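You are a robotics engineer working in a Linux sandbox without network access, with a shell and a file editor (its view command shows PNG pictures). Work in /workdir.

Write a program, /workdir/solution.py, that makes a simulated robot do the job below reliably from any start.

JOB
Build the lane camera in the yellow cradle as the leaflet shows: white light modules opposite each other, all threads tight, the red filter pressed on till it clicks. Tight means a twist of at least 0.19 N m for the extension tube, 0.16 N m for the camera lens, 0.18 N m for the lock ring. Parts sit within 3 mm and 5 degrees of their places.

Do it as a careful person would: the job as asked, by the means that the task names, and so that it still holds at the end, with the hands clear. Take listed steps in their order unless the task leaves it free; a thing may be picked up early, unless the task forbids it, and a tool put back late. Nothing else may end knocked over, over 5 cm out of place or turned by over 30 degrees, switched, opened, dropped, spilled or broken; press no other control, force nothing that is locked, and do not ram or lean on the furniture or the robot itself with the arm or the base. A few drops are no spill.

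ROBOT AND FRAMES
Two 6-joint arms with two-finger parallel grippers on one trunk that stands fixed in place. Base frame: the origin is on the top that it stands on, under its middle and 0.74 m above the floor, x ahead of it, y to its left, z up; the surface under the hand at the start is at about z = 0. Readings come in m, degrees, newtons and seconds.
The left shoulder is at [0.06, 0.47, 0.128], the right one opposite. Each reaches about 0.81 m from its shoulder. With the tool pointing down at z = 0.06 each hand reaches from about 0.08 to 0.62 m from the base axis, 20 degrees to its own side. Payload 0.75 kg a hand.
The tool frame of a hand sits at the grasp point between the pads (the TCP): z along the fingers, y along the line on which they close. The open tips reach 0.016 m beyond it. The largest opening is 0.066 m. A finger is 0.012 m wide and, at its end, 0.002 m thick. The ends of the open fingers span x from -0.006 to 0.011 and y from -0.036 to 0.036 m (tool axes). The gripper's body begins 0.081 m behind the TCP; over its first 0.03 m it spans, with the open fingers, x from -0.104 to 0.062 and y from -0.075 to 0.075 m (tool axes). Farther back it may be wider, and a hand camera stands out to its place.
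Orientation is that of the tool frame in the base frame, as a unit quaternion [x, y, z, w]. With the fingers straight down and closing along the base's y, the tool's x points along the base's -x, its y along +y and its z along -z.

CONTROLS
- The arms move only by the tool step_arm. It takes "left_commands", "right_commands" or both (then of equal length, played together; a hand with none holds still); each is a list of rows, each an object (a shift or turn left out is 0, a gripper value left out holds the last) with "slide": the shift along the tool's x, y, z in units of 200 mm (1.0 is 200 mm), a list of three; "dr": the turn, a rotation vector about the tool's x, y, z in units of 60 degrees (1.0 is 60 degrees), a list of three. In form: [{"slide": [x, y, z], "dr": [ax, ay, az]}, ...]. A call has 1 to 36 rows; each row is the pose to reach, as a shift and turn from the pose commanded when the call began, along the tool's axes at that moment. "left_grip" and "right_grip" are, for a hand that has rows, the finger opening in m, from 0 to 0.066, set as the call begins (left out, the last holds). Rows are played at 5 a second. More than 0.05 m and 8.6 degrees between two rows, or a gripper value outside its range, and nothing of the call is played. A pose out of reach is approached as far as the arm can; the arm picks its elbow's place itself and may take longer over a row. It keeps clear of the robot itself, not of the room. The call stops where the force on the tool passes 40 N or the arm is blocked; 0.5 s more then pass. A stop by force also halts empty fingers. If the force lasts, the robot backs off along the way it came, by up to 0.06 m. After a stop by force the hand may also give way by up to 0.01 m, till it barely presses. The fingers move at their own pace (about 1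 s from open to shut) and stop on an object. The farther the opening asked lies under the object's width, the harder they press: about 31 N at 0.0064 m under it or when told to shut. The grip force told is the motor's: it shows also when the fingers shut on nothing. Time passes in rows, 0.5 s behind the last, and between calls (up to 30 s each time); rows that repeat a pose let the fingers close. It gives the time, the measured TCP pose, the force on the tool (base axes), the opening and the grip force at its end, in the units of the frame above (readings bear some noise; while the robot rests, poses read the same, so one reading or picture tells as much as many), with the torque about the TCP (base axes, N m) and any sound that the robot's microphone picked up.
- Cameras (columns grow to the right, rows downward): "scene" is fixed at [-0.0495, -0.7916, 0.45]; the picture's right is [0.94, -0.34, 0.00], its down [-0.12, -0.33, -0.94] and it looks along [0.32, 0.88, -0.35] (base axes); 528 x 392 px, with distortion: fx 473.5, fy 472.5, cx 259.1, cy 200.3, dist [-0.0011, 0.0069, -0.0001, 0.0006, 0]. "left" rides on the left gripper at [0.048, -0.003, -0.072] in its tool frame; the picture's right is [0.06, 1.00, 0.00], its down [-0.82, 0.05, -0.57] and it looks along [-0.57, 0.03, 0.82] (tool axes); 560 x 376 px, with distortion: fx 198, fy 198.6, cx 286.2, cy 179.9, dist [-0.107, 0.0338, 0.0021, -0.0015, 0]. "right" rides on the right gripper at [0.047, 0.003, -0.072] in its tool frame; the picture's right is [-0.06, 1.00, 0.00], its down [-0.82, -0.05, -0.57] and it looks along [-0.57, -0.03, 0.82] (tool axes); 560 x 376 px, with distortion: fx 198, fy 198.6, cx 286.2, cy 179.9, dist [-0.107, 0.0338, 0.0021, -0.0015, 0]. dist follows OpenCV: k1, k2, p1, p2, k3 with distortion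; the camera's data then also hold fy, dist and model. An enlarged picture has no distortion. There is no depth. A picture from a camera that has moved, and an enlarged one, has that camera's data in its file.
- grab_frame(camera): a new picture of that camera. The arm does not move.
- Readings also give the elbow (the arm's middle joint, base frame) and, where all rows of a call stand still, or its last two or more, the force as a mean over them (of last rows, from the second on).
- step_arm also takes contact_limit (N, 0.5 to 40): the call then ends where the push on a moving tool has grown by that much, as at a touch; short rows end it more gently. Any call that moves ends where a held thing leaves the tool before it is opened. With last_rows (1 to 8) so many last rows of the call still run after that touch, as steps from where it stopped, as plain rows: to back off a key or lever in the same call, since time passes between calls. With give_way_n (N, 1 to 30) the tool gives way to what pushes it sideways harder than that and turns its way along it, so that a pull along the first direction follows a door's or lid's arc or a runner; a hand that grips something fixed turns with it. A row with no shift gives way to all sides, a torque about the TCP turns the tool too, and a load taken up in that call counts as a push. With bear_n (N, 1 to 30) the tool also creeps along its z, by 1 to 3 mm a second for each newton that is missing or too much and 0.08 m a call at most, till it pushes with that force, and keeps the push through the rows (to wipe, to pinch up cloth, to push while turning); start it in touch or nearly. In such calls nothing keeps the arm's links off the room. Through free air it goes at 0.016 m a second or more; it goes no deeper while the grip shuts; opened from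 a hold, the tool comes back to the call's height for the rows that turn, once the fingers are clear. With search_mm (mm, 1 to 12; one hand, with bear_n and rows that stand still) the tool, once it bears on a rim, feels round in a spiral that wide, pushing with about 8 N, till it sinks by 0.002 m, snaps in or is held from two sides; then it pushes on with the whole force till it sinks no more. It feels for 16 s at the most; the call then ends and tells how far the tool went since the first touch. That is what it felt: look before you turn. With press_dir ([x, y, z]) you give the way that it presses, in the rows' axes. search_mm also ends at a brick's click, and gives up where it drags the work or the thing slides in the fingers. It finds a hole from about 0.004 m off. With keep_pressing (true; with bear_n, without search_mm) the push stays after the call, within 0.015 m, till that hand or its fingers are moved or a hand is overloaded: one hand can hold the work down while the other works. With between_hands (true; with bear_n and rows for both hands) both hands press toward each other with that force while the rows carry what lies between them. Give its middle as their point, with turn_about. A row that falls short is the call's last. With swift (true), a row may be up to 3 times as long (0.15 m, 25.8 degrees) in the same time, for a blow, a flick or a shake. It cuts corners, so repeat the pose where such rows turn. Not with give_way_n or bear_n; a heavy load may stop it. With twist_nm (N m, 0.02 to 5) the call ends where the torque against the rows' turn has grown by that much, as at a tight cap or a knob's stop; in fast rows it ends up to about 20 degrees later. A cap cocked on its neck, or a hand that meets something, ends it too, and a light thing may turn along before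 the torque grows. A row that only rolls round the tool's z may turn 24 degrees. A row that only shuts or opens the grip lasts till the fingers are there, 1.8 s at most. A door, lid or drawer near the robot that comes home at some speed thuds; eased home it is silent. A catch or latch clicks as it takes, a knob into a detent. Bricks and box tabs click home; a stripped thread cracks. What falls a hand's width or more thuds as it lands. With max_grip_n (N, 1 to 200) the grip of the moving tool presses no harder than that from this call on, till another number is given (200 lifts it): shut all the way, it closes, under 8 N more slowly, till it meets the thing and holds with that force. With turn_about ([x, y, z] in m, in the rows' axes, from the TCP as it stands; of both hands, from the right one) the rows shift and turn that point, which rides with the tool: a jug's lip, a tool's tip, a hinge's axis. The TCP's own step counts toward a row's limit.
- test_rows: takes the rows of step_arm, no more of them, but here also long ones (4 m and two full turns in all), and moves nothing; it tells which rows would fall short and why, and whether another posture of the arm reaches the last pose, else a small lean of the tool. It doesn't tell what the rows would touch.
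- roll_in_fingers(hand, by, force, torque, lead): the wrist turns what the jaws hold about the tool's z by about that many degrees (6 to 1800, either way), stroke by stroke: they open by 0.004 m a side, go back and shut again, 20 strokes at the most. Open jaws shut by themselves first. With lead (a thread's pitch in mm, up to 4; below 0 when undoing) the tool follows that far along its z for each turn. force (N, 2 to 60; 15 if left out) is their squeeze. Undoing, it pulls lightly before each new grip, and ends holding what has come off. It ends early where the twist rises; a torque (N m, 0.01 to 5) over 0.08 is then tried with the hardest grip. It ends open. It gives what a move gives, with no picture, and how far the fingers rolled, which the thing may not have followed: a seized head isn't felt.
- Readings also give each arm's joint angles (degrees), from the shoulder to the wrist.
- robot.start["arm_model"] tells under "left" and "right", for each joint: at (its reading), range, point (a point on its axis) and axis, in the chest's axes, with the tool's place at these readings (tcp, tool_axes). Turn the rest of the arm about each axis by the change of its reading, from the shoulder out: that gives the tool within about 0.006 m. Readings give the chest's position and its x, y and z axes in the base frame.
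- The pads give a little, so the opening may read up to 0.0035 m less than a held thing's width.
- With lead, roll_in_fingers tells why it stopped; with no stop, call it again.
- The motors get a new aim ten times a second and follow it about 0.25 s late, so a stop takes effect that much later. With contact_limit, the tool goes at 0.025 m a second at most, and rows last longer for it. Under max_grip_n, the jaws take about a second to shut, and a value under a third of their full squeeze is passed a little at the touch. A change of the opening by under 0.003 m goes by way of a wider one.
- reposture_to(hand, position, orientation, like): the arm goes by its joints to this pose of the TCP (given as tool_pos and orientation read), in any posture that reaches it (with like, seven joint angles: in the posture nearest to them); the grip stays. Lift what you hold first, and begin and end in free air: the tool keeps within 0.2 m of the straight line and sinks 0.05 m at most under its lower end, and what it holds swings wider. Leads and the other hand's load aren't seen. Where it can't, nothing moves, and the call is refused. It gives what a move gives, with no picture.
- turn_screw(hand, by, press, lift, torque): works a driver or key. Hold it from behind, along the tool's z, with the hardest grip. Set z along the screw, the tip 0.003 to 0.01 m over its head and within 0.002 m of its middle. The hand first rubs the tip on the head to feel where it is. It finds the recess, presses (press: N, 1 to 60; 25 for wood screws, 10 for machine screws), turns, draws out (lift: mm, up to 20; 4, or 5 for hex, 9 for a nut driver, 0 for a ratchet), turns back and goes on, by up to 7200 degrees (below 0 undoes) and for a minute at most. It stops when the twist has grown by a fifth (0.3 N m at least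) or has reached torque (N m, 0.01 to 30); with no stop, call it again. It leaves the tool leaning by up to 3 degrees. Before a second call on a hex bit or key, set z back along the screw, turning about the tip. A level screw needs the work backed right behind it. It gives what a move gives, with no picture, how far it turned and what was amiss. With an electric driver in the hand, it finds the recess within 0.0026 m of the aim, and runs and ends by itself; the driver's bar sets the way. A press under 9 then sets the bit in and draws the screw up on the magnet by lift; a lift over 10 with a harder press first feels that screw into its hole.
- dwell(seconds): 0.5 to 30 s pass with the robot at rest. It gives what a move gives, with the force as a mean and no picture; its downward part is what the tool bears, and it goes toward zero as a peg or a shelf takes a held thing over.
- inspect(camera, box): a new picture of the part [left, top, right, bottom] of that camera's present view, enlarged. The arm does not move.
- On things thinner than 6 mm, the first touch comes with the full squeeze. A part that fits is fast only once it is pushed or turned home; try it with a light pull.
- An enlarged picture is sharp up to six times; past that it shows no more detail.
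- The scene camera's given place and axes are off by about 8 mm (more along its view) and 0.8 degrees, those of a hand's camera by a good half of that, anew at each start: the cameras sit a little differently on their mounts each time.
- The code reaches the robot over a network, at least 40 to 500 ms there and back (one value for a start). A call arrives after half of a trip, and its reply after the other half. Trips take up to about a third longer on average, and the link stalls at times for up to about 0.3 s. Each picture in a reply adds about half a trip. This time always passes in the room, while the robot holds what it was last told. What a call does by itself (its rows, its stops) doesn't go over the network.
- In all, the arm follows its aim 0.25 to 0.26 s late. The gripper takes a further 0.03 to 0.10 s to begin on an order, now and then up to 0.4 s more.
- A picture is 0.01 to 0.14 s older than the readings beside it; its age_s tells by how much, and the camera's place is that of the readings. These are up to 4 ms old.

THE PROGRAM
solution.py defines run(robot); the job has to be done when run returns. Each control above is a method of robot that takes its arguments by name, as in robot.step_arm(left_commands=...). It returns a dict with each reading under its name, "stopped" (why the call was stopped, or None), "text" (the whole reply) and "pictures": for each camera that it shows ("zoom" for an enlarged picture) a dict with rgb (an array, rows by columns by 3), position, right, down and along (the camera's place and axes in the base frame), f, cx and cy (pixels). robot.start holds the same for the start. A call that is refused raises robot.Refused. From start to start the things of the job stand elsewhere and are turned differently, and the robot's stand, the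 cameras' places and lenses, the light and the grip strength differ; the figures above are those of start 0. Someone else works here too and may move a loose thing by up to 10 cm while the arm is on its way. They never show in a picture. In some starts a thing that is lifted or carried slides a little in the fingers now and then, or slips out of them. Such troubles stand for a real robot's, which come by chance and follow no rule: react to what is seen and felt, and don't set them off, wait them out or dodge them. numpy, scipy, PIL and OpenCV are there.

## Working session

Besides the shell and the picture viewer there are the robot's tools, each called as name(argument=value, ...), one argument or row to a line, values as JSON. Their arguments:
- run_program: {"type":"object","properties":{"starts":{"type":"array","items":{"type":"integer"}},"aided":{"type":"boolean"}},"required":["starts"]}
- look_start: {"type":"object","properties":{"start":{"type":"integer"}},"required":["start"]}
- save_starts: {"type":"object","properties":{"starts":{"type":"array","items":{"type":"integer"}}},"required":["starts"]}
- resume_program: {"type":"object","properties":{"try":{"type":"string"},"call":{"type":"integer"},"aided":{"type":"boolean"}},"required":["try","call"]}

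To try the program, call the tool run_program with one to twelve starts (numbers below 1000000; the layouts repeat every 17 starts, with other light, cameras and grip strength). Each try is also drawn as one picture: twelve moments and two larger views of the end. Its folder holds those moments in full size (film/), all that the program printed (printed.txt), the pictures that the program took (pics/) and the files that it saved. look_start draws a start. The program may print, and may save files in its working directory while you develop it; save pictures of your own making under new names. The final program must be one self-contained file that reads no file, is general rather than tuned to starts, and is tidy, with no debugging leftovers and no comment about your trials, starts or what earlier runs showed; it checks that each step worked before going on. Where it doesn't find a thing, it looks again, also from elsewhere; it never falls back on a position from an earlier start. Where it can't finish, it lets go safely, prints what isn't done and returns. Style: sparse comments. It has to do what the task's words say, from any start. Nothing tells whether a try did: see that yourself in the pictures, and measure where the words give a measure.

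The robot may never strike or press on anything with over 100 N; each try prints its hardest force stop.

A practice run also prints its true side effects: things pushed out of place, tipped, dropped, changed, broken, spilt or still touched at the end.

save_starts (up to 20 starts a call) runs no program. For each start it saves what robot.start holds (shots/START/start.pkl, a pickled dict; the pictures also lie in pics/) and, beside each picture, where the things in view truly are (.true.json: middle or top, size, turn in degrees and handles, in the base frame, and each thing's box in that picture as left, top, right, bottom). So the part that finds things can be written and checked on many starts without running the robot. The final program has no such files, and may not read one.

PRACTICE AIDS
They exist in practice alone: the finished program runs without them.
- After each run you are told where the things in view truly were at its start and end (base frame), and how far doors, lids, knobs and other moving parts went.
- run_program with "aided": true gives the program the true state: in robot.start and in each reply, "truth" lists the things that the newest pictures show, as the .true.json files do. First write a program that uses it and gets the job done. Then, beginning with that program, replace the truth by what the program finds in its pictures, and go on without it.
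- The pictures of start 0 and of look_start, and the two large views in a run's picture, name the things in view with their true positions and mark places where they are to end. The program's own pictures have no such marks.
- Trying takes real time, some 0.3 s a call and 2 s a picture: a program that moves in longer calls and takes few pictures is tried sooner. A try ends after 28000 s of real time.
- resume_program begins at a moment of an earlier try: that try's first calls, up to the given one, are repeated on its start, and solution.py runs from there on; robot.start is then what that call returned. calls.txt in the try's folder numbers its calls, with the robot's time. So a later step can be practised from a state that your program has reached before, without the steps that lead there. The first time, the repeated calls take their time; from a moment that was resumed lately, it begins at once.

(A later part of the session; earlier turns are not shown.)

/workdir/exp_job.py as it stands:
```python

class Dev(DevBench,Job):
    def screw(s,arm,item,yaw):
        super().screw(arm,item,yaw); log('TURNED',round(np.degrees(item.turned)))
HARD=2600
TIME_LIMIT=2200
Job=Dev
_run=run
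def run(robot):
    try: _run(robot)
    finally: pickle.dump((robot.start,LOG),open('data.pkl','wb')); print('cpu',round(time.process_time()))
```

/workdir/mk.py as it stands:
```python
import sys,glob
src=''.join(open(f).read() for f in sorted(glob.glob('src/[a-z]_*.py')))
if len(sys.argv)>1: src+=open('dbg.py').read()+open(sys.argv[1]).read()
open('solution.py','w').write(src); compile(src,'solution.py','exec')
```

```bash
cd /workdir && cat src/c_parts.py src/d_world.py src/g_spot.py
```

```text
def cradle_shape():
    s = Shape(2).rect(45, 60, 8, 24).rect(32, 32, 28.2).rect(32, 32, 8).rect(22.8, 22.8, 8)
    for x in (-1, 1):
        for y in (-1, 1):
            s.circle(4.9, 9.2, (33.1 * x, 49.3 * y), 16).line([32 * x, 32 * y, 8], [32 * x, 32 * y, 28], 6)
    for lo, hi in (([-32, -32], [-23, 32]), ([23, -32], [32, 32]), ([-32, -32], [32, -23]), ([-32, 23], [32, 32])):
        s.box(lo + [0], hi + [27])
    return s.box([-45, -60, 0], [45, 60, 8])


def body_shape():
    s = Shape(4).rect(22, 22, 46.2).rect(22, 22, 0).circle(17.4, 52).circle(13.05, 52).circle(17.4, 46.2)
    for x in (-22, 22):
        for y in (-22, 22):
            s.line([x, y, 0], [x, y, 46], 10)
    return s.box([-22, -22, 0], [22, 22, 46.2]).tube(13, 17.4, 46, 52)


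POCKETS = [(38.65 * np.cos(k * np.pi / 3), 38.65 * np.sin(k * np.pi / 3)) for k in range(6)]


def housing_shape():
    s = Shape(6).circle(54, 13.7, n=100).circle(54, 0, n=100).circle(22.9, 28).circle(15.55, 28).circle(22.9, 13.7)
    for at in POCKETS:
        s.circle(10.4, 13.7, at, 30)
    return s.tube(15.5, 54, 0, 13.7).tube(15.5, 22.9, 0, 28)


def module_shape():
    return Shape().circle(10, 19.1).circle(7.8, 20.1).circle(4.8, 20.3).circle(10, 0).tube(0, 10, 0, 19.2, 10)


def holder_shape(hx, hy, z, r, holes):
    s = Shape(2).rect(hx, hy, z, 40).box([-hx, -hy, 0], [hx, hy, z])
    for at in holes:
        s.circle(r, z, at, 20)
    return s


SHAPES = {
    'module holder': holder_shape(44, 70, 9, 11.5, [(x, y) for x in (-25, 25) for y in (-50, 0, 50)]),
    'optics holder': holder_shape(32, 108, 10, 14, [(0, -74), (0, 0), (0, 74)]),
    'cradle': cradle_shape(),
    'body': body_shape(),
    'tube': Shape().circle(16.9, 23).circle(13.9, 23).circle(10.25, 17.4).circle(17, 5.2)
    .tube(13.9, 16.9, 5.2, 23, 6).tube(10.25, 17, 5.2, 17.4),
    'lens': Shape(dark=True).circle(14.7, 88).circle(11.7, 88).circle(15, 81.8).circle(21, 29.6).circle(21, 8.6)
    .circle(20, 17.5).circle(20, 19.7).circle(12.5, 0).tube(0, 15, 31, 87.4, 24).tube(0, 21, 8.6, 17.4, 6)
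    .tube(0, 21, 20.5, 29.6, 6).tube(0, 20, 5.5, 31).tube(0, 12.5, 0, 5.5).tube(0, 14.7, 31, 88),
    'housing': housing_shape(),
    'red': module_shape(),
    'white': module_shape(),
    'cover': Shape().circle(54, 3.5, n=100).circle(50.5, 3.5, n=100).circle(23.9, 15).circle(16.4, 15)
    .circle(23.9, 3.5).circle(16.4, 0).tube(16.4, 23.9, 0, 15).pane(54, 0, 3.5),
    'ring': Shape().circle(21.85, 13).circle(15.7, 13).circle(15.8, 0).circle(22, 0).tube(15.8, 22, 0, 13, 5),
    'filter': Shape().circle(15.7, 17).circle(12.5, 15.9).circle(16, 5.5).tube(0, 16, 5.5, 15.8, 5),
}

# Sizes in mm: height; the finger tips' height over the foot, half the width held there, and the height that is held
# when the part lies; the part that it goes on, its foot's height on that one, how far it slides home, how much of that
# it has to be screwed or pressed, and its play.
Part = namedtuple('Part', 'name height tips half waist base seat entry fast play')
PARTS = {
    'body': Part('camera body', 52, 28, 22, 28, 'cradle', 8, 20.2, 0, 0.5),
    'tube': Part('extension tube', 23, 9, 17, 13, 'body', 47.3, 4.9, 2.4, 0.15),
    'lens': Part('camera lens', 88, 10, 21, 26, 'tube', 17.7, 5.3, 2.4, 0.15),
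    'housing': Part('ring light housing', 28, 16.5, 22.9, 20, 'lens', 31, 57, 0, 0.3),
    'white': Part('white light module', 22.5, 12.5, 10, 12, 'housing', 5, 8.7, 0, 0.3),
    'red': Part('red light module', 22.5, 12.5, 10, 12, 'housing', 5, 8.7, 0, 0.3),
    'cover': Part('window cover', 15, 6, 23.9, 9, 'lens', 59, 29, 0, 0.7),
    'ring': Part('lock ring', 13, 3.5, 22, 6.5, 'lens', 74, 14, 2.4, 0.3),
    'filter': Part('red filter', 17, 8, 16, 11, 'lens', 82.5, 5.5, 2, 0.2),
}
ORDER = ['body', 'tube', 'lens', 'housing'] + 2 * ['white'] + 4 * ['red'] + ['cover', 'ring', 'filter']
COLOURS = ('white', 'red')
SMALL = COLOURS + ('tube', 'filter')
TIGHT = {'tube': 0.19, 'lens': 0.16, 'ring': 0.18}
THREAD = np.radians(1080)


def finger_edges(width):
    """The straight edges of both fingers, in the tool's frame."""
    s = Shape()
    for side in (-1, 1):
        near, far, up = np.array([[7.85, -0.05, 15.6], [-1.2, -0.1, 15.5], [-12.4, 3.0, -15]]) + [0, width * 500, 0]
        s.line(near * [1, side, 1], far * [1, side, 1], 12).line(far * [1, side, 1], up * [1, side, 1], 24)
    return s


def finger_hull(width, side, steps=2):
    """Points round one finger, from its tip to its root."""
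    tip = np.array([[x, y, 15.6] for x in (-1.2, 3.3, 7.9) for y in (0, 1.5)])
    root = np.array([[x, y, -45] for x in (-24, 3, 30) for y in (3, 24)])
    t = np.linspace(0, 1, steps)[:, None, None]
    return (((tip + t * (root - tip)).reshape(-1, 3) + [0, width * 500, 0]) * [1, side, 1]) * MM


@lru_cache
def hand_cloud(width):
    """Points on the gripper in the tool's frame, and the room that each one needs."""
    fingers = np.vstack([finger_hull(width, side, 9) for side in (-1, 1)])
    blocks = [((-22, 0, 22), np.linspace(-75, 75, 7), (-70, -95)), ((45, 66), (-14, 14), (-66, -92)),
              ((-108, -70, -35), (-26, 0, 26), (-97, -140)), ((-32, 32), (-32, 32), (-120, -160, -200))]
    body = np.array([(x, y, z) for xs, ys, zs in blocks for x in xs for y in ys for z in zs]) * MM
    return np.vstack([fingers, body]), np.r_[1 * MM + (0.0156 - fingers[:, 2]) * 0.06, np.full(len(body), 9 * MM)]


def lever(r):
    """Carries a shift and turn over to a point that lies r away on the same body."""
    A = np.eye(6)
    A[:3, 3:] = np.cross(r, np.eye(3))
    return A


def both(R):
    return np.kron(np.eye(2), R)


def spread(mm, degrees):
    """Six standard deviations from those of the shift and of the turn."""
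    return np.r_[np.broadcast_to(mm, 3) * MM, np.radians(np.broadcast_to(degrees, 3))]


class Item:
    """A thing on the bench. Its pose is kept in the frame of the hand or the part that holds it, if any."""

    def __init__(self, kind, world):
        self.kind, self.shape, self.world = kind, SHAPES[kind], world
        self.span = world.allot(spread(1, 1))
        self.local, self.holder, self.lost = np.eye(4), None, True
        self.turned, self.clicked = 0.0, False

    def pose(self):
        return self.local if self.holder is None else self.holder.pose() @ self.local

    T = property(pose)

    @property
    def p(self):
        return self.T[:3, 3]

    @property
    def fitted(self):
        return isinstance(self.holder, Item)

    def points(self):
        return apply(self.T, self.shape.points)

    def rows(self):
        """How the pose in the base frame depends on the state."""
        A = np.zeros((6, len(self.world.P)))
        if self.holder is None:
            A[:, self.span] = np.eye(6)
            return A
        base = self.holder.pose()
        A[:, self.span] = both(base[:3, :3])
        return A + lever(self.p - base[:3, 3]) @ self.holder.rows()


class World:
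    """One Kalman filter over the errors of both arms, the poses of all things and the sizes they seem to have."""
    MODEL_ERROR = np.diag(spread((0.12, 0.12, 0.2), 0.3) ** 2)

    def __init__(self):
        self.P = np.zeros((0, 0))
        self.arms, self.sizes = [], dict.fromkeys(SHAPES, 0.0)
        self.allot(np.full(len(SHAPES), 0.008))
        self.items = [Item(kind, self) for kind in ['cradle', 'module holder', 'optics holder'] + ORDER]

    def allot(self, sigma):
        n = len(self.P)
        self.P = np.pad(self.P, (0, len(sigma)))
        self.P[n:, n:] = np.diag(np.square(sigma))
        return slice(n, len(self.P))

    def known(self):
        return [item for item in self.items if not item.lost]

    def near(self, p, without=None):
        return [(o.shape, o.T) for o in self.known() if o is not without and np.linalg.norm(o.p - p) < 0.17]

    def assign(self, item, T, sigma, rows=None, holder=None):
        """Give the item a new pose, whose error is rows times the state's error plus sigma."""
        rows = np.zeros((6, len(self.P))) if rows is None else rows
        cross = rows @ self.P
        own = cross @ rows.T + np.diag(np.square(sigma))
        self.P[item.span], self.P[:, item.span] = cross, cross.T
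        self.P[item.span, item.span] = own
        item.local, item.holder, item.lost = T, holder, False

    def loosen(self, item, sigma):
        self.P[item.span, item.span] += np.diag(np.square(sigma))

    def correct(self, A, S, H, change):
        """Take in a fit that moved the quantity A x (covariance S) by change, with information H."""
        gain = self.P @ A.T
        dx = gain @ np.linalg.solve(S, change)
        self.P -= gain @ np.linalg.solve(np.eye(len(S)) + H @ S, H) @ gain.T
        self.P = (self.P + self.P.T) / 2
        for kind, d in zip(SHAPES, dx):
            self.sizes[kind] += d
        for arm in self.arms:
            arm.errors += dx[arm.span]
        for item in self.items:
            item.local = nudge(item.local, dx[item.span])

    def doubt(self, arm, view, T, rows):
        """How the pose T, as the arm's camera sees it, depends on the state, and its covariance."""
        sight = T[:3, 3] - view.T[:3, 3]
        A = rows - lever(sight) @ arm.camera_rows()
        depth = np.r_[0.003 * sight, 0, 0, 0]
        return A, A @ self.P @ A.T + self.MODEL_ERROR + np.outer(depth, depth)

    def measure(self, arm, view, shape, T, rows, others=(), need=SEEN, start=None):
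        """Find a shape expected at T in the arm's picture and learn from it. Gives the match."""
        A, S = self.doubt(arm, view, T, rows)
        found, H, met = locate(view, shape, T, S, others) if start is None else fit(view, shape, start, T, S, others)
        change = diff(found, T)
        if change @ np.linalg.solve(S, change) > 45:
            return min(met, need - 0.01)
        if met >= need:
            self.correct(A, S, H, change)
            view.T = arm.camera()
        return met

    def see(self, arm, view, item, start=None, need=SEEN):
        sight, rows = item.p - view.T[:3, 3], item.rows()
        rows[:3, list(SHAPES).index(item.kind)] = sight
        T = frame(sight * self.sizes[item.kind]) @ item.T
        return self.measure(arm, view, item.shape, T, rows, self.near(item.p, item), need, start)


def tints(view):
    """Redness, yellowness and lightness of each pixel, on a log scale."""
    c = np.log(cv2.GaussianBlur(view.rgb.astype(np.float32), (0, 0), 0.8) + 6)
    return np.dstack([c[..., 0] - c[..., 1], c[..., 1] - c[..., 2], c.mean(2)])


def bench_tint(view):
    """The commonest tint of the bench before the robot."""
    uv = view.project(np.array([(x, y, 0) for x in np.arange(0.08, 0.42, 0.005) for y in np.arange(-0.4, 0.4, 0.005)]))
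    found = view.at(tints(view), uv[view.sees(uv)])
    return np.median(found[found[:, 2] > np.median(found[:, 2]) - 0.5], axis=0)


def colours(view, wood):
    """Masks of the bare bench and of a few plain colours."""
    tint = tints(view)
    red, yellow, light = np.moveaxis(tint, 2, 0)

    def like(reference, slack):
        d = tint - reference
        return (np.hypot(d[..., 0] / 0.06, d[..., 1] / 0.09) < slack) & (d[..., 2] > -0.65 * slack) & view.clear
    first = like(wood, 1.3).astype(np.float32)
    size = (int(view.f[0] / 8) * 2 + 1,) * 2
    local = (cv2.blur(tint * first[..., None], size) + 0.05 * wood) / (cv2.blur(first, size)[..., None] + 0.05)
    return dict(bare=like(local, 1.0), red=red > 0.42, yellow=(yellow > 0.5) & (red < 0.42),
                blue=(red < -0.15) & (yellow < -0.15), dark=light < wood[2] - 0.8,
                pale=(light > wood[2] - 0.3) & (red < 0.1) & (yellow < 0.15))


def blobs(view, masks):
    """Pixel outlines of whatever stands on the bench, could be one of the things, and isn't known yet."""
    square, background = np.ones((3, 3), np.uint8), masks['bare'] | masks['part'] | masks['plate']
    inside = cv2.erode(np.pad(view.clear[1:-1, 1:-1], 1).astype(np.uint8), square, iterations=2) > 0

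    def split(mask):
        mask = cv2.morphologyEx(mask.astype(np.uint8), cv2.MORPH_CLOSE, square)
        labels, n = ndimage.label(cv2.morphologyEx(mask, cv2.MORPH_OPEN, square))
        for k in range(1, n + 1):
            if (labels == k).sum() > 20:
                yield labels == k

    def outline(mask):
        rim = (cv2.dilate(mask.astype(np.uint8), square, iterations=2) > 0) & ~mask
        uv = cv2.convexHull(np.argwhere(mask)[:, ::-1].astype(np.int32))[:, 0].astype(float)
        X = view.on_plane(uv, 0.01)
        x, y, _ = X.mean(0)
        width = np.linalg.norm(X[:, None] - X, axis=2).max()
        apart = background[rim].mean() > 0.35 and inside[rim].mean() > 0.7
        near = 0 < x < 0.66 and abs(y) < 0.66 and trunk(X).min() > -0.01
        return [(width, uv)] if apart and near and 0.012 < width < 0.27 else []
    found = []
    for mask in split(inside & ~background):
        found += outline(mask) or [blob for part in split(mask & ~masks['pale']) for blob in outline(part)]
    return [uv for _, uv in sorted(found, key=lambda blob: -blob[0])]


def rests(kind, p, fallen):
    """The ways in which a thing may rest at p, each as a list of poses."""
    shape = SHAPES[kind]
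    step = max(2.5 * MM / shape.radius, 0.12)
    ways = [[frame(p, rotz(a)) for a in (np.arange(0, 2 * np.pi / shape.fold, step) if shape.fold else [0])]]
    if fallen and kind in SMALL + ('body', 'lens'):
        level = frame(PARTS[kind].half * MM * UP, expm([0, np.pi / 2, 0])) @ frame(-shape.middle)
        ways.append([frame(p, rotz(a)) @ level for a in np.arange(0, 2 * np.pi, step)])
    if fallen and kind in SMALL:
        ways.append([resting(kind, p, -UP)])
    return ways


def rest_sigma(T, flat=True):
    """How far a thing that rests at about T may be from there; flat if it has the bare bench to itself."""
    if lying(T):
        return spread((20, 20, 4), (5, 5, 10))
    return spread((20, 20, 0.2), (0.3, 0.3, 10)) if flat else spread((20, 20, 4), (4, 4, 10))


def appearance(view, masks, shape, T):
    """The share of each mask on a shape at T and just round it, and how much of the shape is in view."""
    X, eye, back = apply(T, shape.points), view.T[:3, 3], inv(T)
    scale = view.scale(X.mean(0))
    rim = view.hull(X, 5 * MM * scale + 1) & ~view.hull(X, 2 * MM * scale + 1) & view.clear
    uv = np.argwhere(view.hull(X) & view.clear)[:, ::-1].astype(float)
    if len(uv) < 30 or not rim.any():
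        return dict.fromkeys(masks, 0.0), dict.fromkeys(masks, 0.0), 0.0
    uv = uv[::len(uv) // 500 + 1]
    solid = shape.hides(apply(back, eye + view.rays(uv)), apply(back, eye))
    uv = uv[solid] if solid.sum() > 10 else uv
    return ({name: view.at(mask, uv).mean() for name, mask in masks.items()},
            {name: mask[rim].mean() for name, mask in masks.items()}, view.sees(view.project(X)).mean())


# A colour that each thing shows, and its least share.
TELLTALES = {'cradle': ('yellow', 0.1), 'body': ('blue', 0.15), 'lens': ('dark', 0.35), 'ring': ('yellow', 0.25),
             'filter': ('red', 0.08), 'red': ('red', 0.12), 'white': ('pale', 0.2)}


def identify(view, masks, outline, S, others, flat, fallen):
    """The thing that best explains what is new within outline: its score, kind, and rough and fitted poses."""
    width = np.linalg.norm(outline[:, None] - outline, axis=2).max()
    p = (outline.min(0) + outline.max(0)) / 2 * [1, 1, 0]
    new = view.hull(outline, 3) & view.clear & ~masks['bare'] & ~masks['part']
    area = view.scale(p) ** -2
    tried = []
    for kind, shape in SHAPES.items():
        colour, least = TELLTALES.get(kind, (None, 0))
        size = shape.radius ** 2
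        if shape.radius > 0.8 * width + 0.006 or new.sum() * area < 0.6 * size \
                or colour and (new & masks[colour]).sum() * area < least * size \
                or kind not in PARTS and any(shape is other for other, _ in others):
            continue
        grain = max(MM, shape.radius / 20)
        for poses in rests(kind, p, kind in fallen):
            score, rough = search(view, shape, poses, max(width / 2 - 0.5 * shape.radius, 0) + 0.012, (), grain, new)
            tried.append((score, kind, rough, grain))
    best = (0.0, None, None, None)
    for _, kind, rough, grain in sorted(tried, key=lambda t: -t[0] * (1 + 8 * SHAPES[t[1]].radius))[:6]:
        prior = S + np.diag(rest_sigma(rough, kind not in PARTS or flat(rough[:3, 3])) ** 2)
        T, _, met = fit(view, SHAPES[kind], rough, rough, prior, others, grain)
        on, rim, whole = appearance(view, masks, SHAPES[kind], T)
        colour, least = TELLTALES.get(kind, ('bare', 0))
        if on[colour] < least or kind in ('white', 'tube') and max(on['red'], on['blue']) > 0.05:
            continue
        plain = not upright(T) and kind in ('white', 'tube')
        apart = (rim['bare'] / 0.85) ** 2 if plain else min(rim['bare'] + rim['part'] + rim['plate'], 1) / 0.6
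        score = met * np.prod(np.minimum([(1 - on['bare']) / 0.6, (1 - on['part']) / 0.6, apart, whole / 0.7], 1))
        score *= (1 if upright(T) else 0.9 if lying(T) else 0.8) * (1.35 if kind == 'lens' else 1.25 if kind == 'body' and upright(T) else 1)
        if score > best[0]:
            best = (score, kind, rough, T)
    return best


class Clutter:
    """Whatever else stands on the bench, carved from pictures that show the bare bench past it."""
    CELL, CORNER, COUNT = 0.005, np.array([0.02, -0.66, 0.0]), (140, 265, 60)

    def __init__(self, sights, known):
        self.grid = grid = np.moveaxis(np.indices(self.COUNT[:2] + (1,)), 0, -1)[:, :, 0] * self.CELL + self.CORNER
        unknown = (self.away(known) > 0.012) & (trunk(grid.reshape(-1, 3)).reshape(self.COUNT[:2]) > 0.03)
        blocked, height = unknown.copy(), np.zeros(self.COUNT[:2])
        for z in np.arange(0, 0.275, 0.01):
            X = grid[blocked] + z * UP
            free, shown = np.zeros((2, len(X)))
            for view, bare in sights:
                uv = view.project(X)
                ok = view.sees(uv) & ((X - view.T[:3, 3]) @ view.T[:3, 2] > 0.05)
                free += ok & view.at(bare, uv)
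                shown += ok
            blocked[blocked] = (free < np.where(shown > 3, 2, 1)) & ((shown > 0) | (z < 0.1))
            if z == 0:
                blocked = ndimage.binary_opening(blocked, np.ones((2, 2)))
                footprint = ndimage.binary_closing(np.pad(blocked, 3, 'edge'), np.ones((5, 5)))[3:-3, 3:-3] & unknown
            height[blocked] = z + 0.01
        self.height = self.slope_leaflets(ndimage.maximum_filter(height, 7) * footprint, grid)
        self.erase(known)

    def away(self, known):
        return np.min([known(self.grid.reshape(-1, 3) + z * UP) for z in (0.003, 0.015)], axis=0).reshape(self.COUNT[:2])

    def erase(self, known):
        """Drop what is no more than known things and their shadows."""
        away = self.away(known)
        labels, n = ndimage.label((self.height > 0) & (away > 0.01))
        self.height *= np.r_[False, ndimage.maximum(away, labels, np.arange(1, n + 1)) > 0.035][labels]
        solid = self.height[..., None] > np.arange(self.COUNT[2]) * self.CELL
        self.gaps = ndimage.distance_transform_edt(~solid) * self.CELL - self.CELL / 2

    def slope_leaflets(self, height, grid):
        """Tall things with a long straight foot that faces the robot are leaflets, which lean back from it."""
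        foot = grid[1:][(height[1:] > 0) & (height[:-1] == 0) & (np.abs(grid[1:, :, 0] - 0.48) < 0.12)]
        backs = np.array([rotz(a)[:, 0] for a in np.radians(np.arange(-30, 30.1, 0.5))])
        sloped = height.copy()
        for _ in range(6):
            if len(foot) < 40:
                break
            offsets = backs @ foot.T
            inliers = (np.abs(offsets[:, :, None] - offsets[:, None, :]) < 0.004) & (cdist(foot, foot) < 0.25)
            k, i = np.unravel_index(inliers.sum(2).argmax(), offsets.shape)
            line = foot[inliers[k, i]]
            line = line[np.argsort(line[:, 1])]
            run = max(np.split(line, np.flatnonzero(np.diff(line[:, 1]) > 0.08) + 1), key=len)
            foot = foot[cdist(foot, run).min(1) > 0.012]
            s, d = (grid - run[0]) @ np.cross(UP, backs[k]), (grid - run.mean(0)) @ backs[k]
            front = (s > -0.03) & (s < np.linalg.norm(run[-1] - run[0]) + 0.03) & (d > -0.01) & (d < 0.1) & (height > 0)
            if len(run) * self.CELL > 0.2 and (height[front] > 0.15).mean() > 0.6:
                sloped[front] = np.minimum(sloped, 2.8 * np.maximum(d, 0.005))[front]
        return sloped

    def __call__(self, X):
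        cells = (X - self.CORNER) / self.CELL
        outside = np.linalg.norm(cells - cells.clip(0, np.array(self.COUNT) - 1), axis=1) * self.CELL
        return np.hypot(ndimage.map_coordinates(self.gaps, cells.T, order=1, mode='nearest').clip(0), outside)
```

```bash
cd /workdir && cat src/a_vision.py src/b_kin.py dbg.py
```

```text
from collections import namedtuple
from contextlib import suppress
from functools import lru_cache

import cv2
import numpy as np
from scipy import ndimage
from scipy.spatial.distance import cdist
from scipy.spatial.transform import Rotation as Rot

MM = 1e-3
UP = np.array([0.0, 0.0, 1.0])
SEEN = 0.45  # the share of a shape's edges that a picture has to show


def unit(v):
    return v / np.maximum(np.linalg.norm(v, axis=-1, keepdims=True), 1e-12)


def wrap(a, period=2 * np.pi):
    return (a + period / 2) % period - period / 2


def expm(w):
    return cv2.Rodrigues(np.asarray(w, float))[0]


def logm(R):
    return Rot.from_matrix(R).as_rotvec()


def rotz(a):
    return expm([0, 0, a])


def align(a, b):
    """The least rotation that takes the unit vector a to b."""
    axis = np.cross(a, b)
    return expm(unit(axis) * np.arctan2(np.linalg.norm(axis), a @ b))


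def bearing(v):
    return np.arctan2(v[1], v[0])


def frame(p=(0, 0, 0), R=None):
    T = np.eye(4)
    T[:3, 3] = p
    if R is not None:
        T[:3, :3] = R
    return T


def inv(T):
    return frame(-T[:3, :3].T @ T[:3, 3], T[:3, :3].T)


def apply(T, X):
    return X @ T[:3, :3].T + T[:3, 3]


def nudge(T, d):
    """Shift a pose by d[:3] and turn it by d[3:] about its own origin, in the outer axes."""
    return frame(T[:3, 3] + d[:3], expm(d[3:]) @ T[:3, :3])


def diff(A, B):
    return np.r_[A[:3, 3] - B[:3, 3], logm(A[:3, :3] @ B[:3, :3].T)]


class View:
    """A picture with its lens; T is the camera's pose in the frame that is worked in."""

    def __init__(self, pic):
        self.rgb = pic['rgb']
        self.h, self.w = self.rgb.shape[:2]
        self.f = np.array([pic['f'], pic.get('fy', pic['f'])])
        self.c = np.array([pic['cx'], pic['cy']])
        self.dist = np.array(pic.get('dist', np.zeros(5)), float)
        axes = np.array([pic['right'], pic['down'], pic['along']]).T
        self.read = frame(pic['position'], Rot.from_matrix(axes).as_matrix())
        self.T = self.read.copy()
        self.img = cv2.GaussianBlur(np.sqrt(self.rgb.astype(np.float32) + 8), (0, 0), 0.7)
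        self.clear, self.fields = np.ones((self.h, self.w), bool), {}
        self.tool, self.jaws = np.eye(4), 0.0

    def project(self, X):
        c = (X - self.T[:3, 3]) @ self.T[:3, :3]
        z = np.maximum(c[..., 2], 1e-3)
        x, y = c[..., 0] / z, c[..., 1] / z
        k1, k2, p1, p2, _ = self.dist
        if k1:
            r2 = np.minimum(x * x + y * y, 9)
            g = 1 + k1 * r2 + k2 * r2 * r2
            x, y = (x * g + 2 * p1 * x * y + p2 * (r2 + 2 * x * x), y * g + p1 * (r2 + 2 * y * y) + 2 * p2 * x * y)
        return np.stack([x, y], -1) * self.f + self.c

    def rays(self, uv):
        uv = np.asarray(uv, float)
        K = np.array([[self.f[0], 0, self.c[0]], [0, self.f[1], self.c[1]], [0, 0, 1]])
        stop = (cv2.TERM_CRITERIA_COUNT, 30, 0)
        n = cv2.undistortPointsIter(uv.reshape(-1, 1, 2), K, self.dist, None, None, stop).reshape(-1, 2)
        return (unit(np.c_[n, np.ones(len(n))]) @ self.T[:3, :3].T).reshape(uv.shape[:-1] + (3,))

    def on_plane(self, uv, z):
        d = self.rays(uv)
        return self.T[:3, 3] + d * ((z - self.T[2, 3]) / np.minimum(d[..., 2:], -1e-3))

    def sees(self, uv, X=None):
        """Which pixels are in the picture and off the fingers; these don't hide points X that lie between them."""
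        between = X is not None and np.abs(apply(inv(self.T @ self.tool), X)[:, 1]) < self.jaws / 2 - 3 * MM
        return ((uv > 2) & (uv < [self.w - 3, self.h - 3])).all(-1) & (self.at(self.clear, uv) | between)

    def at(self, img, uv):
        return img[np.clip(uv[..., 1] + 0.5, 0, self.h - 1).astype(int), np.clip(uv[..., 0] + 0.5, 0, self.w - 1).astype(int)]

    def hull(self, X, grow=0):
        """The pixels within the outline of the points X, grown by so many pixels."""
        mask = np.zeros((self.h, self.w), np.uint8)
        if ((X - self.T[:3, 3]) @ self.T[:3, 2]).min() > 0.005:
            corners = cv2.convexHull(np.round(self.project(X)).clip(-5000, 5000).astype(np.int32))
            cv2.fillConvexPoly(mask, corners, 1)
            cv2.polylines(mask, [corners], True, 1, 2 * int(grow) + 1)
        return mask > 0

    def sample(self, img, uv):
        flat = uv.reshape(-1, 2).astype(np.float32)
        n = len(flat)
        flat = np.pad(flat, ((0, -n % 256), (0, 0))).reshape(-1, 256, 2)
        out = cv2.remap(img, flat, None, cv2.INTER_LINEAR, borderMode=cv2.BORDER_REPLICATE)
        return out.reshape((-1,) + img.shape[2:])[:n].reshape(uv.shape[:-1] + img.shape[2:])

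    def scale(self, X):
        """Pixels for each metre at X."""
        return self.f[0] / max((X - self.T[:3, 3]) @ self.T[:3, 2], 0.02)


class Shape:
    """A part as the edges that show on it and the solids that hide them; sizes are given in mm."""

    def __init__(self, fold=0, dark=False):
        self.fold, self.dark = fold, dark  # fold is how often it repeats in a turn; 0 if it is round
        self.points, self.tangents = np.zeros((0, 3)), np.zeros((0, 3))
        self.sides, self.tubes, self.boxes, self.glass = [], [], [], []

    def _add(self, points, tangents):
        self.points = np.vstack([self.points, points * MM])
        self.tangents = np.vstack([self.tangents, tangents])
        self.middle = (self.points.min(0) + self.points.max(0)) / 2
        self.radius = np.linalg.norm(self.points - self.middle, axis=1).max()
        return self

    def circle(self, r, z, at=(0, 0), n=60):
        a = (np.arange(n) + 0.5) * 2 * np.pi / n
        c, s = np.cos(a), np.sin(a)
        return self._add(np.c_[at[0] + r * c, at[1] + r * s, np.full(n, z)], np.c_[-s, c, 0 * a])

    def line(self, a, b, n=16):
        a, b = np.array(a, float), np.array(b, float)
        t = np.linspace(0.1, 0.9, n)[:, None]
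        return self._add(a + t * (b - a), np.tile(unit(b - a), (n, 1)))

    def rect(self, hx, hy, z, n=16):
        c = [(hx, hy, z), (-hx, hy, z), (-hx, -hy, z), (hx, -hy, z)]
        for i in range(4):
            self.line(c[i - 1], c[i], n)
        return self

    def tube(self, r_in, r_out, z0, z1, side=0):
        self.tubes.append(np.array([r_in, r_out, z0, z1]) * MM)
        if side:
            self.sides.append((r_out * MM, z0 * MM, z1 * MM, side))
        return self

    def box(self, lo, hi):
        self.boxes.append(np.array([lo, hi]) * MM)
        return self

    def pane(self, r, z0, z1):
        self.glass.append(np.array([0, r, z0, z1]) * MM)
        return self

    def distance(self, P):
        """How far the points P lie outside the part, taken as having no holes."""
        rho, z = np.hypot(P[:, 0], P[:, 1]), P[:, 2]
        gaps = [np.c_[rho - r, np.maximum(z0 - z, z - z1)] for _, r, z0, z1 in self.tubes + self.glass]
        gaps += [np.maximum(lo - P, P - hi) for lo, hi in self.boxes]
        return np.min([np.linalg.norm(np.maximum(g, 0), axis=1) + np.minimum(g.max(1), 0) for g in gaps], axis=0)

    def outline(self, eye):
        """Edge points and tangents for a camera at eye, in the part's frame."""
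        P, D = [self.points], [self.tangents]
        rho = np.hypot(eye[0], eye[1])
        for r, z0, z1, n in self.sides:
            for sign in (1, -1):
                a = bearing(eye) + sign * np.arccos(min(r / max(rho, 1e-6), 1))
                P.append(np.c_[np.full(n, r * np.cos(a)), np.full(n, r * np.sin(a)),
                               z0 + (z1 - z0) * np.linspace(0.12, 0.88, n)])
                D.append(np.tile(sign * UP, (n, 1)))
        return np.vstack(P), np.vstack(D)

    def hides(self, P, eye, slack=0.25 * MM):
        """Which of the points P lie behind this part as seen from eye."""
        d = eye - P
        d = np.where(np.abs(d) < 1e-9, 1e-9, d)
        hit = np.zeros(len(P), bool)
        a, b, c = (d[:, :2] ** 2).sum(1), (P[:, :2] * d[:, :2]).sum(1), (P[:, :2] ** 2).sum(1)
        for r_in, r_out, z0, z1 in self.tubes:
            ta, tb = (z0 + slack - P[:, 2]) / d[:, 2], (z1 - slack - P[:, 2]) / d[:, 2]
            t0, t1 = np.maximum(np.minimum(ta, tb), 0), np.minimum(np.maximum(ta, tb), 1)
            tm = np.clip(-b / a, t0, np.maximum(t0, t1))
            near = a * tm * tm + 2 * b * tm + c
            far = np.maximum(a * t0 * t0 + 2 * b * t0, a * t1 * t1 + 2 * b * t1) + c
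            hit |= (t1 > t0) & (near < (r_out - slack) ** 2) & (far > (r_in + slack if r_in else 0) ** 2)
        for lo, hi in self.boxes:
            ta, tb = (lo + slack - P) / d, (hi - slack - P) / d
            hit |= np.minimum(np.maximum(ta, tb).min(1), 1) > np.maximum(np.minimum(ta, tb).max(1), 0)
        return hit


def visible_edges(view, shape, T, others=()):
    """The edges that the view should show: points, pixels, pixel normals, and which get lighter along the normal."""
    eye = view.T[:3, 3]
    local = apply(inv(T), eye)
    P, D = shape.outline(local)
    ok = ~shape.hides(P, local)
    X = apply(T, P)
    for other, To in others:
        back = inv(To)
        ok &= ~other.hides(apply(back, X), apply(back, eye), -0.7 * MM)
    uv = view.project(X)
    t = view.project(X + D @ T[:3, :3].T * 1e-4) - uv
    ok &= view.sees(uv, X) & ((X - eye) @ view.T[:3, 2] > 0.02)
    return X[ok], uv[ok], unit(t[ok])[:, ::-1] * [-1, 1], shape.dark & (np.flatnonzero(ok) >= len(shape.points))


def find_edges(view, uv, normals, rising, reach):
    """Offset along each normal to the likeliest edge within reach pixels, and its weight."""
    n = int(np.ceil(reach)) + 2
    s = np.arange(-n, n + 1.0)
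    along = normals[:, ::-1] * [1, -1]
    at = uv[:, None, None] + s[:, None, None] * normals[:, None, None] \
        + np.array([-1.5, 0, 1.5])[:, None] * along[:, None, None]
    colour = view.sample(view.img, at).mean(2)
    step = colour[:, 2:] - colour[:, :-2]
    g = np.linalg.norm(step, axis=-1) * ~(rising[:, None] & (step.sum(-1) < 0))
    mid = g[:, 1:-1]
    worth = np.where((mid >= g[:, :-2]) & (mid >= g[:, 2:]), mid / (mid + 1.2), 0) * np.exp(-(s[2:-2] / reach) ** 2)
    k = worth.argmax(1)
    i = np.arange(len(uv))
    lo, peak, hi = g[i, k], g[i, k + 1], g[i, k + 2]
    offset = s[2:-2][k] + np.clip(0.5 * (lo - hi) / np.minimum(lo - 2 * peak + hi, -1e-6), -0.5, 0.5)
    return offset, np.where(worth[i, k] > 0, np.clip((peak - 0.2) / 0.6, 0, 1), 0)


def edge_rows(view, X, uv, normals, pivot):
    """How the edge offsets change when the points shift and turn about pivot."""
    J = np.stack([((view.project(X + e * 1e-4) - uv) * normals).sum(1) * 1e4 for e in np.eye(3)], 1)
    return np.c_[J, np.cross(X - pivot, J)]


def edge_field(view, shrink):
    """Edge direction (as a doubled angle) times edge strength, at a reduced size."""
    if shrink not in view.fields:
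        img = cv2.resize(view.img, None, fx=shrink, fy=shrink, interpolation=cv2.INTER_AREA)
        gx, gy = (cv2.Sobel(img, cv2.CV_32F, *d, ksize=3, scale=0.25) for d in ((1, 0), (0, 1)))
        xx, yy, xy = (gx * gx).sum(2), (gy * gy).sum(2), (gx * gy).sum(2)
        field = np.dstack([xx - yy, 2 * xy]) / (xx + yy + 0.8 ** 2)[..., None]
        view.fields[shrink] = cv2.GaussianBlur(field, (0, 0), 0.6)
    return view.fields[shrink]


def search(view, shape, poses, radius, others=(), grain=MM, within=None):
    """The score of the pose that matches best after a level shift within radius, and that shifted pose."""
    scale = view.scale(apply(poses[0], shape.middle))
    shrink = min(1.0, max(round(1 / (scale * grain), 2), 0.05))
    n = int(radius * scale * shrink) + 1
    field = edge_field(view, shrink)
    if within is not None:
        small = cv2.resize(within.astype(np.uint8) * 255, field.shape[1::-1], interpolation=cv2.INTER_AREA)
        field = field * (cv2.dilate(small, np.ones((5, 5))) > 0)[..., None]
    field = cv2.copyMakeBorder(field, n, n, n, n, cv2.BORDER_CONSTANT)
    best, move = (-1.0, poses[0]), np.zeros(2)
    for T in poses:
        _, uv, normals, _ = visible_edges(view, shape, T, others)
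        if len(uv) < 20:
            continue
        px = np.round((uv + 0.5) * shrink - 0.5).astype(int).clip(0, np.array(field.shape[1::-1]) - 2 * n - 1)
        lo, hi = px.min(0), px.max(0) + 1
        stencil = np.zeros((hi[1] - lo[1], hi[0] - lo[0], 2), np.float32)
        doubled = np.c_[normals[:, 0] ** 2 - normals[:, 1] ** 2, 2 * normals[:, 0] * normals[:, 1]]
        np.add.at(stencil, (px[:, 1] - lo[1], px[:, 0] - lo[0]), doubled / len(uv))
        scores = cv2.matchTemplate(field[lo[1]:hi[1] + 2 * n, lo[0]:hi[0] + 2 * n], stencil, cv2.TM_CCORR)
        _, score, _, at = cv2.minMaxLoc(scores)
        if score > best[0]:
            best, move = (score, T), (np.array(at) - n) / shrink
    middle = apply(best[1], shape.middle)
    return best[0], frame(view.on_plane(view.project(middle) + move, middle[2]) - middle) @ best[1]


def turned(shape, T, w):
    """T turned about the shape's middle by the rotation vector w."""
    middle = apply(T, shape.middle)
    return frame(middle, expm(w)) @ frame(-middle) @ T


def edge_terms(view, shape, T, reach, others=()):
    """Normal equations of the edge fit for a nudge of T, and the share of edges that are met."""
    X, uv, normals, rising = visible_edges(view, shape, T, others)
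    if len(X) < 12:
        return np.zeros((6, 6)), np.zeros(6), 0.0
    scale = view.scale(X.mean(0))
    span = max(reach * scale, 2.0)
    offset, weight = find_edges(view, uv, normals, rising, span)
    noise = np.hypot(0.3, 0.15 * MM * scale)
    met = np.mean(weight * np.exp(-0.5 * (offset / (2 * noise)) ** 2))
    weight = weight / (1 + (offset / (0.4 * span)) ** 2) ** 2 / noise ** 2 * min(1.0, 40 / len(X))
    J = edge_rows(view, X, uv, normals, T[:3, 3])
    return J.T @ (J * weight[:, None]), J.T @ (weight * offset), met


def fit(view, shape, T, prior, S, others=(), grain=MM):
    """Refine T on the picture's edges, held to prior with covariance S. Gives pose, information and match."""
    W = np.linalg.inv(S)
    for reach in np.r_[np.geomspace(2 * grain, MM, 3 + int(grain / MM)), np.array([0.7, 0.7, 0.5, 0.5, 0.5]) * MM]:
        H, g, met = edge_terms(view, shape, T, reach, others)
        T = nudge(T, np.linalg.solve(H + W, g + W @ diff(prior, T)))
    return T, H, met


def locate(view, shape, T, S, others=()):
    """Fit a shape whose expected pose T has covariance S, searching first if that is wide."""
    if len(visible_edges(view, shape, T, others)[0]) < 20:
        return T, np.zeros((6, 6)), 0.0
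    middle, size = apply(T, shape.middle), shape.radius
    G = np.c_[np.eye(3), np.cross(middle - T[:3, 3], np.eye(3))]
    sight = middle - view.T[:3, 3]
    ray, C = unit(sight), G @ S @ G.T
    across = np.eye(3) - np.outer(ray, ray)
    wide = np.sqrt(np.linalg.eigvalsh(across @ C @ across)[-1])
    axis = T[:3, 2] if shape.fold else np.linalg.eigh(across_axis(T, S))[1][:, -1]
    swing = np.sqrt(axis @ S[3:, 3:] @ axis)
    near = fit(view, shape, T, T, S, others)
    if max(wide, 0.6 * swing * size) < 0.8 * MM:
        return near
    grain = max(MM, size / 40) if wide > 5 * MM else MM

    def steps(sigma, step, most):
        n = min(int(2.5 * sigma / step), most)
        return np.arange(-n, n + 1) * step
    poses = [turned(shape, frame(sight * k) @ T, axis * a)
             for k in steps(np.sqrt(ray @ C @ ray) / np.linalg.norm(sight), grain / size, 3)
             for a in steps(swing, 1.5 * grain / size, 10)]
    far = fit(view, shape, search(view, shape, poses, 3.5 * wide + MM, others, grain)[1], T, S, others, grain)
    return max(near, far, key=lambda f: f[2] - 0.006 * diff(f[0], T) @ np.linalg.solve(S, diff(f[0], T)))


def across_axis(T, S):
    """The covariance of the turns that tip the axis of T."""
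    across = np.eye(3) - np.outer(T[:3, 2], T[:3, 2])
    return across @ S[3:, 3:] @ across


class Chain:
    """Kinematics of one arm from the robot's own arm model."""
    USED = [0, 1, 3, 4, 5, 6]

    def __init__(self, start, side):
        m = start['arm_model'][side]
        chest = frame(start['chest position'], np.array(start['chest axes']).T)
        self.at = np.radians(m['at'])[self.USED]
        self.range = np.radians(m['range'])[self.USED]
        self.point = apply(chest, np.array(m['point'])[self.USED])
        self.axis = unit(np.array(m['axis'])[self.USED] @ chest[:3, :3].T)
        self.tool = chest @ frame(m['tcp'], Rot.from_matrix(np.array(m['tool_axes']).T).as_matrix())

    def forward(self, q):
        """Tool pose, and a point and the direction of each joint's axis."""
        T, points, axes = np.eye(4), np.zeros((6, 3)), np.zeros((6, 3))
        for i in range(6):
            points[i], axes[i] = apply(T, self.point[i]), T[:3, :3] @ self.axis[i]
            R = expm(self.axis[i] * (q[i] - self.at[i]))
            T = T @ frame(self.point[i] - R @ self.point[i], R)
        return T @ self.tool, points, axes

    def jacobian(self, q):
        T, points, axes = self.forward(q)
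        return T, np.vstack([np.cross(axes, T[:3, 3] - points).T, axes.T])

    def inverse(self, goal, q):
        """Joint angles near q that reach goal, and the miss that remains."""
        weight = np.array([1, 1, 1, 0.2, 0.2, 0.2])
        for _ in range(40):
            T, J = self.jacobian(q)
            e = diff(goal, T) * weight
            if np.linalg.norm(e) < 1e-6:
                break
            J = J * weight[:, None]
            dq = J.T @ np.linalg.solve(J @ J.T + 1e-5 * np.eye(6), e)
            q = np.clip(q + dq * min(1, 0.4 / np.abs(dq).max()), self.range[:, 0], self.range[:, 1])
        return q, np.linalg.norm(e)


def down(p, yaw, pitch=0.0):
    """Tool pose at p, fingers down, its camera looking towards yaw; pitch tips the fingers that way."""
    return frame(p, rotz(yaw) @ expm([0, -pitch, 0]) @ np.diag([-1.0, 1.0, -1.0]))

import pickle, os, time
SC=np.array([1e3,1e3,1e3,57.3,57.3,57.3]); np.set_printoptions(precision=1,suppress=True,linewidth=200)
NAMES={'camera body':'body','extension tube':'tube','camera lens':'lens','ring light housing':'housing','red light module':'red','white light module':'white','window cover':'cover','lock ring':'ring','red filter':'filter','module holder':'module holder','optics holder':'optics holder'}
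LOG=[]; OUT=open('log.txt','w',buffering=1)
def log(*a): print(*a,file=OUT)
def overlay(view, items):
    im=view.rgb.copy()
    for i,(shape,T) in enumerate(items):
        X,uv,n,_=visible_edges(view,shape,T,items[:i]+items[i+1:])
        for q in uv*16: cv2.circle(im,(int(q[0]),int(q[1])),10,(0,255,0),-1,cv2.LINE_AA,4)
    return im
def pack(view): return dict(png=cv2.imencode('.png',view.rgb)[1],f=view.f,c=view.c,dist=view.dist,T=view.T.copy(),read=view.read,clear=np.packbits(view.clear),tool=view.tool,jaws=view.jaws)
class Spy:
    def __init__(s,robot): s.r=robot; s.start=robot.start; s.Refused=robot.Refused; s.truth={}; s.latest=[]; s.take(robot.start); s.pics=0; s.calls=0; s.t=0
    def take(s,r):
        if r.get('truth'): s.latest=r['truth']
        for t in r.get('truth') or []: s.truth[(t['name'],round(t['centre'][0],3),round(t['centre'][1],3))]=t
        s.t=r.get('clock') or getattr(s,'t',0)
        return r
    def __getattr__(s,k):
        def f(**kw):
            s.pics+=k in('inspect','grab_frame'); s.calls+=1; assert s.calls<1500 and s.t<globals().get('HARD',2400),'budget'; r=s.take(getattr(s.r,k)(**kw))
            if k not in('inspect','grab_frame'):
                side='left' if 'left_commands' in kw or kw.get('hand')=='left' else 'right'
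                snd=[l for l in r['text'].split('\n') if 'sound' in l or 'hear' in l or 'click' in l or 'thud' in l or 'crack' in l]
                o={a:b for a,b in kw.items() if 'commands' not in a}
                if r['stopped'] or snd or set(o)-{'left_grip','right_grip','max_grip_n'} or o.get(side+'_grip')==0:
                    log(f"    c{s.calls} t={s.t:.0f} {o} F={r[side+'_wrist_force']} Tz={r[side+'_torque'][2]} w={r[side+'_width']} g={r[side+'_gripper_force']} j6={r[side+'_joint angles'][6]}",(r['stopped'] or '')[:70],snd or '')
            return r
        return f
_identify=identify; CUR={}
def identify(view,masks,outline,S,others,floor,fallen):
    t=time.process_time(); r=_identify(view,masks,outline,S,others,floor,fallen)
    LOG.append(dict(what='id',n=CUR['n'],view=pack(view),outline=outline,S=S,others=[([k for k in SHAPES if SHAPES[k] is sh][0],T) for sh,T in others],wood=CUR['wood'],r=r,fallen=fallen,truth=CUR['spy'].latest))
    if r[1]: log(f"   id {CUR['n']} at {outline.mean(0)[:2]*1e3} {np.linalg.norm(np.ptp(outline,axis=0))*1e3:.0f}: {r[1]} {r[0]:.2f} up={r[3][2,2]:.1f}")
    return r
_settle=Arm.settle
def settle(a,*x,**k):
    c=CUR['spy'].calls; e=_settle(a,*x,**k); log(f"    settle x{CUR['spy'].calls-c} {e*SC}"); return e
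Arm.settle=settle
_ff=Arm.find_fingers
def ff(a,need): _ff(a,need); log('  fingers',a.side,a.calibrated,a.errors[12:18]*SC)
Arm.find_fingers=ff
class DevBench:
    n=0; tag=''
    def __init__(s,robot):
        super().__init__(Spy(robot)); CUR['spy']=s.robot; CUR['n']=0
    def examine(s,arm,outline):
        s.n+=1; CUR['n']=s.n; CUR['wood']=s.wood[arm]; super().examine(arm,outline)
    def true(s,i):
        T=[t for t in s.robot.latest if NAMES.get(t['name'])==i.kind]
        if not T: return ''
        t=min(T,key=lambda t:np.linalg.norm(t['centre']-i.p)); return f" TRUE {t['centre'][:2]} z{t['foot_top_z'][0]} yaw{t['yaw']:.0f} tilt{t['tilt']}"
    def learn(s,arm,view,items=()):
        before={i:i.T if i.holder is not arm else i.local for i in items}
        met=super().learn(arm,view,items)
        s.n+=1; tag=s.tag
        log('  look',s.n,arm.side[0],'; '.join(f"{i.kind} {m:.2f}"+(f" {(diff(i.T if i.holder is not arm else i.local,before[i])*SC)[:5]}" if i in items else '') for i,m in met.items() if i in items or m>.3 and (i.fitted and i.kind not in COLOURS or i.holder is arm or i.kind=='cradle')),s.true(items[0]) if items else '')
        im=overlay(view,[(i.shape,i.T) for i in met]); cv2.imwrite(f'v{s.n:03d}.jpg',im[...,::-1])
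        LOG.append(dict(what='look',n=s.n,tag=tag,side=arm.side,q=arm.q,view=pack(view),tool=arm.pose(),width=arm.width,items=[(s.world.items.index(i),i.kind,i.T,i.holder is arm,m) for i,m in met.items()],sizes=dict(s.world.sizes),truth=s.robot.latest))
        return met
    def misfit(s,item,pocket):
        m=super().misfit(item,pocket)
        if m[0]<20: log('    misfit',np.array(m))
        return m
    def explore(s):
        super().explore(); s.draw_map(); log({k:round(float(v)*100,1) for k,v in s.world.sizes.items()})
        pickle.dump(([(i.kind,i.T,i.lost) for i in s.world.items],s.clutter.height),open('world.pkl','wb'))
    def draw_map(s):
        h=s.clutter.height; im=cv2.applyColorMap((np.sqrt(h/.285)*255).astype(np.uint8),cv2.COLORMAP_JET); im[h==0]=255; im=cv2.resize(im,None,fx=3,fy=3,interpolation=cv2.INTER_NEAREST)
        for i in s.world.known():
            for p in((i.points()-Clutter.CORNER)/Clutter.CELL+.5)*3: cv2.circle(im,(int(p[1]),int(p[0])),0,(0,0,0))
        cv2.imwrite('map.png',im[::-1,::-1])
    def dump(s): pickle.dump((s.robot.start,LOG),open('data.pkl','wb'))
def _wrap(name):
    def f(s,*a,**k):
        d=[f'{x.kind}{x.p*1e3}' if isinstance(x,Item) else x.side if isinstance(x,Arm) else f'{x.arm.side} cost{x.cost:.1f} {np.degrees(x.angles).round()}' if isinstance(x,Hold) else x if isinstance(x,(str,int)) else '' for x in a]
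        log(f't={s.robot.t:.0f} c{s.robot.calls} {name.upper()}',*d)
        try: return getattr(super(DevBench,s),name)(*a,**k)
        except Exception as e:
            if not hasattr(e,'told'): e.told=1; log('!!!!',name,repr(e))
            raise
    setattr(DevBench,name,f)
for _n in('pick','set_down','put_aside','relocate','insert','screw','press','check_seat','seek','seek_on_stack','lay_ready','fit_part','finish'): _wrap(_n)
```

```bash
cd /workdir && export OMP_NUM_THREADS=1 OPENBLAS_NUM_THREADS=1 && python3 mk.py exp_job.py && ls runs | tail -12 && (timeout 250 python3 fake.py runs/020_start32 runs/020_start47 2>&1 | tail -5 &  timeout 250 python3 fake.py runs/020_start18 runs/020_start37 2>&1 | tail -5; wait) ; python3 mk.py && wc solution.py
```

```text
019_start31
019_start32
019_start33
019_start47
020_start18
020_start22
020_start25
020_start26
020_start27
020_start32
020_start37
020_start47
===== runs/020_start47
 pick ring [365.  42.  -0.] left 2.5 [75.  0.  0.]
   gap 4 lack 0 left [365.  42.  71.] None [ 32.  31.  43.  65.  90. 115. 141. 151. 146. 145. 148. 148. 126. 102.  80.  61.  46.  30.  25.  10.   4.] [365.  42.  71.]
   gap 5 lack 0 left [261. -21. 205.] ring [  5.  11.  19.  33.  39.  52.  66.  84. 105. 128. 125. 122. 120. 118. 115. 113. 111. 109. 107. 106. 104. 103. 102. 101. 100.  99.  99.  98.  98.  98.  98.  71.  44.  38.  25.] [365.  42.  54.]
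cpu 9 calls 255 clock 570 pics 133
   gap 6 lack 0 right [233.  58. 157.] red [24. 27. 29. 32. 41. 24. 34. 48. 60. 74. 75. 53. 34. 32. 38. 25.  6.] [233.  58. 157.]
 pick red [79. 57.  0.] left 0.6 [255.  15.   0.]
  down red [145. -60.   0.] [0. 0. 1.]
  down cover [145. -60.   0.] [0. 0. 1.]
cpu 9 calls 307 clock 692 pics 161
 1953 12124 93802 solution.py
```

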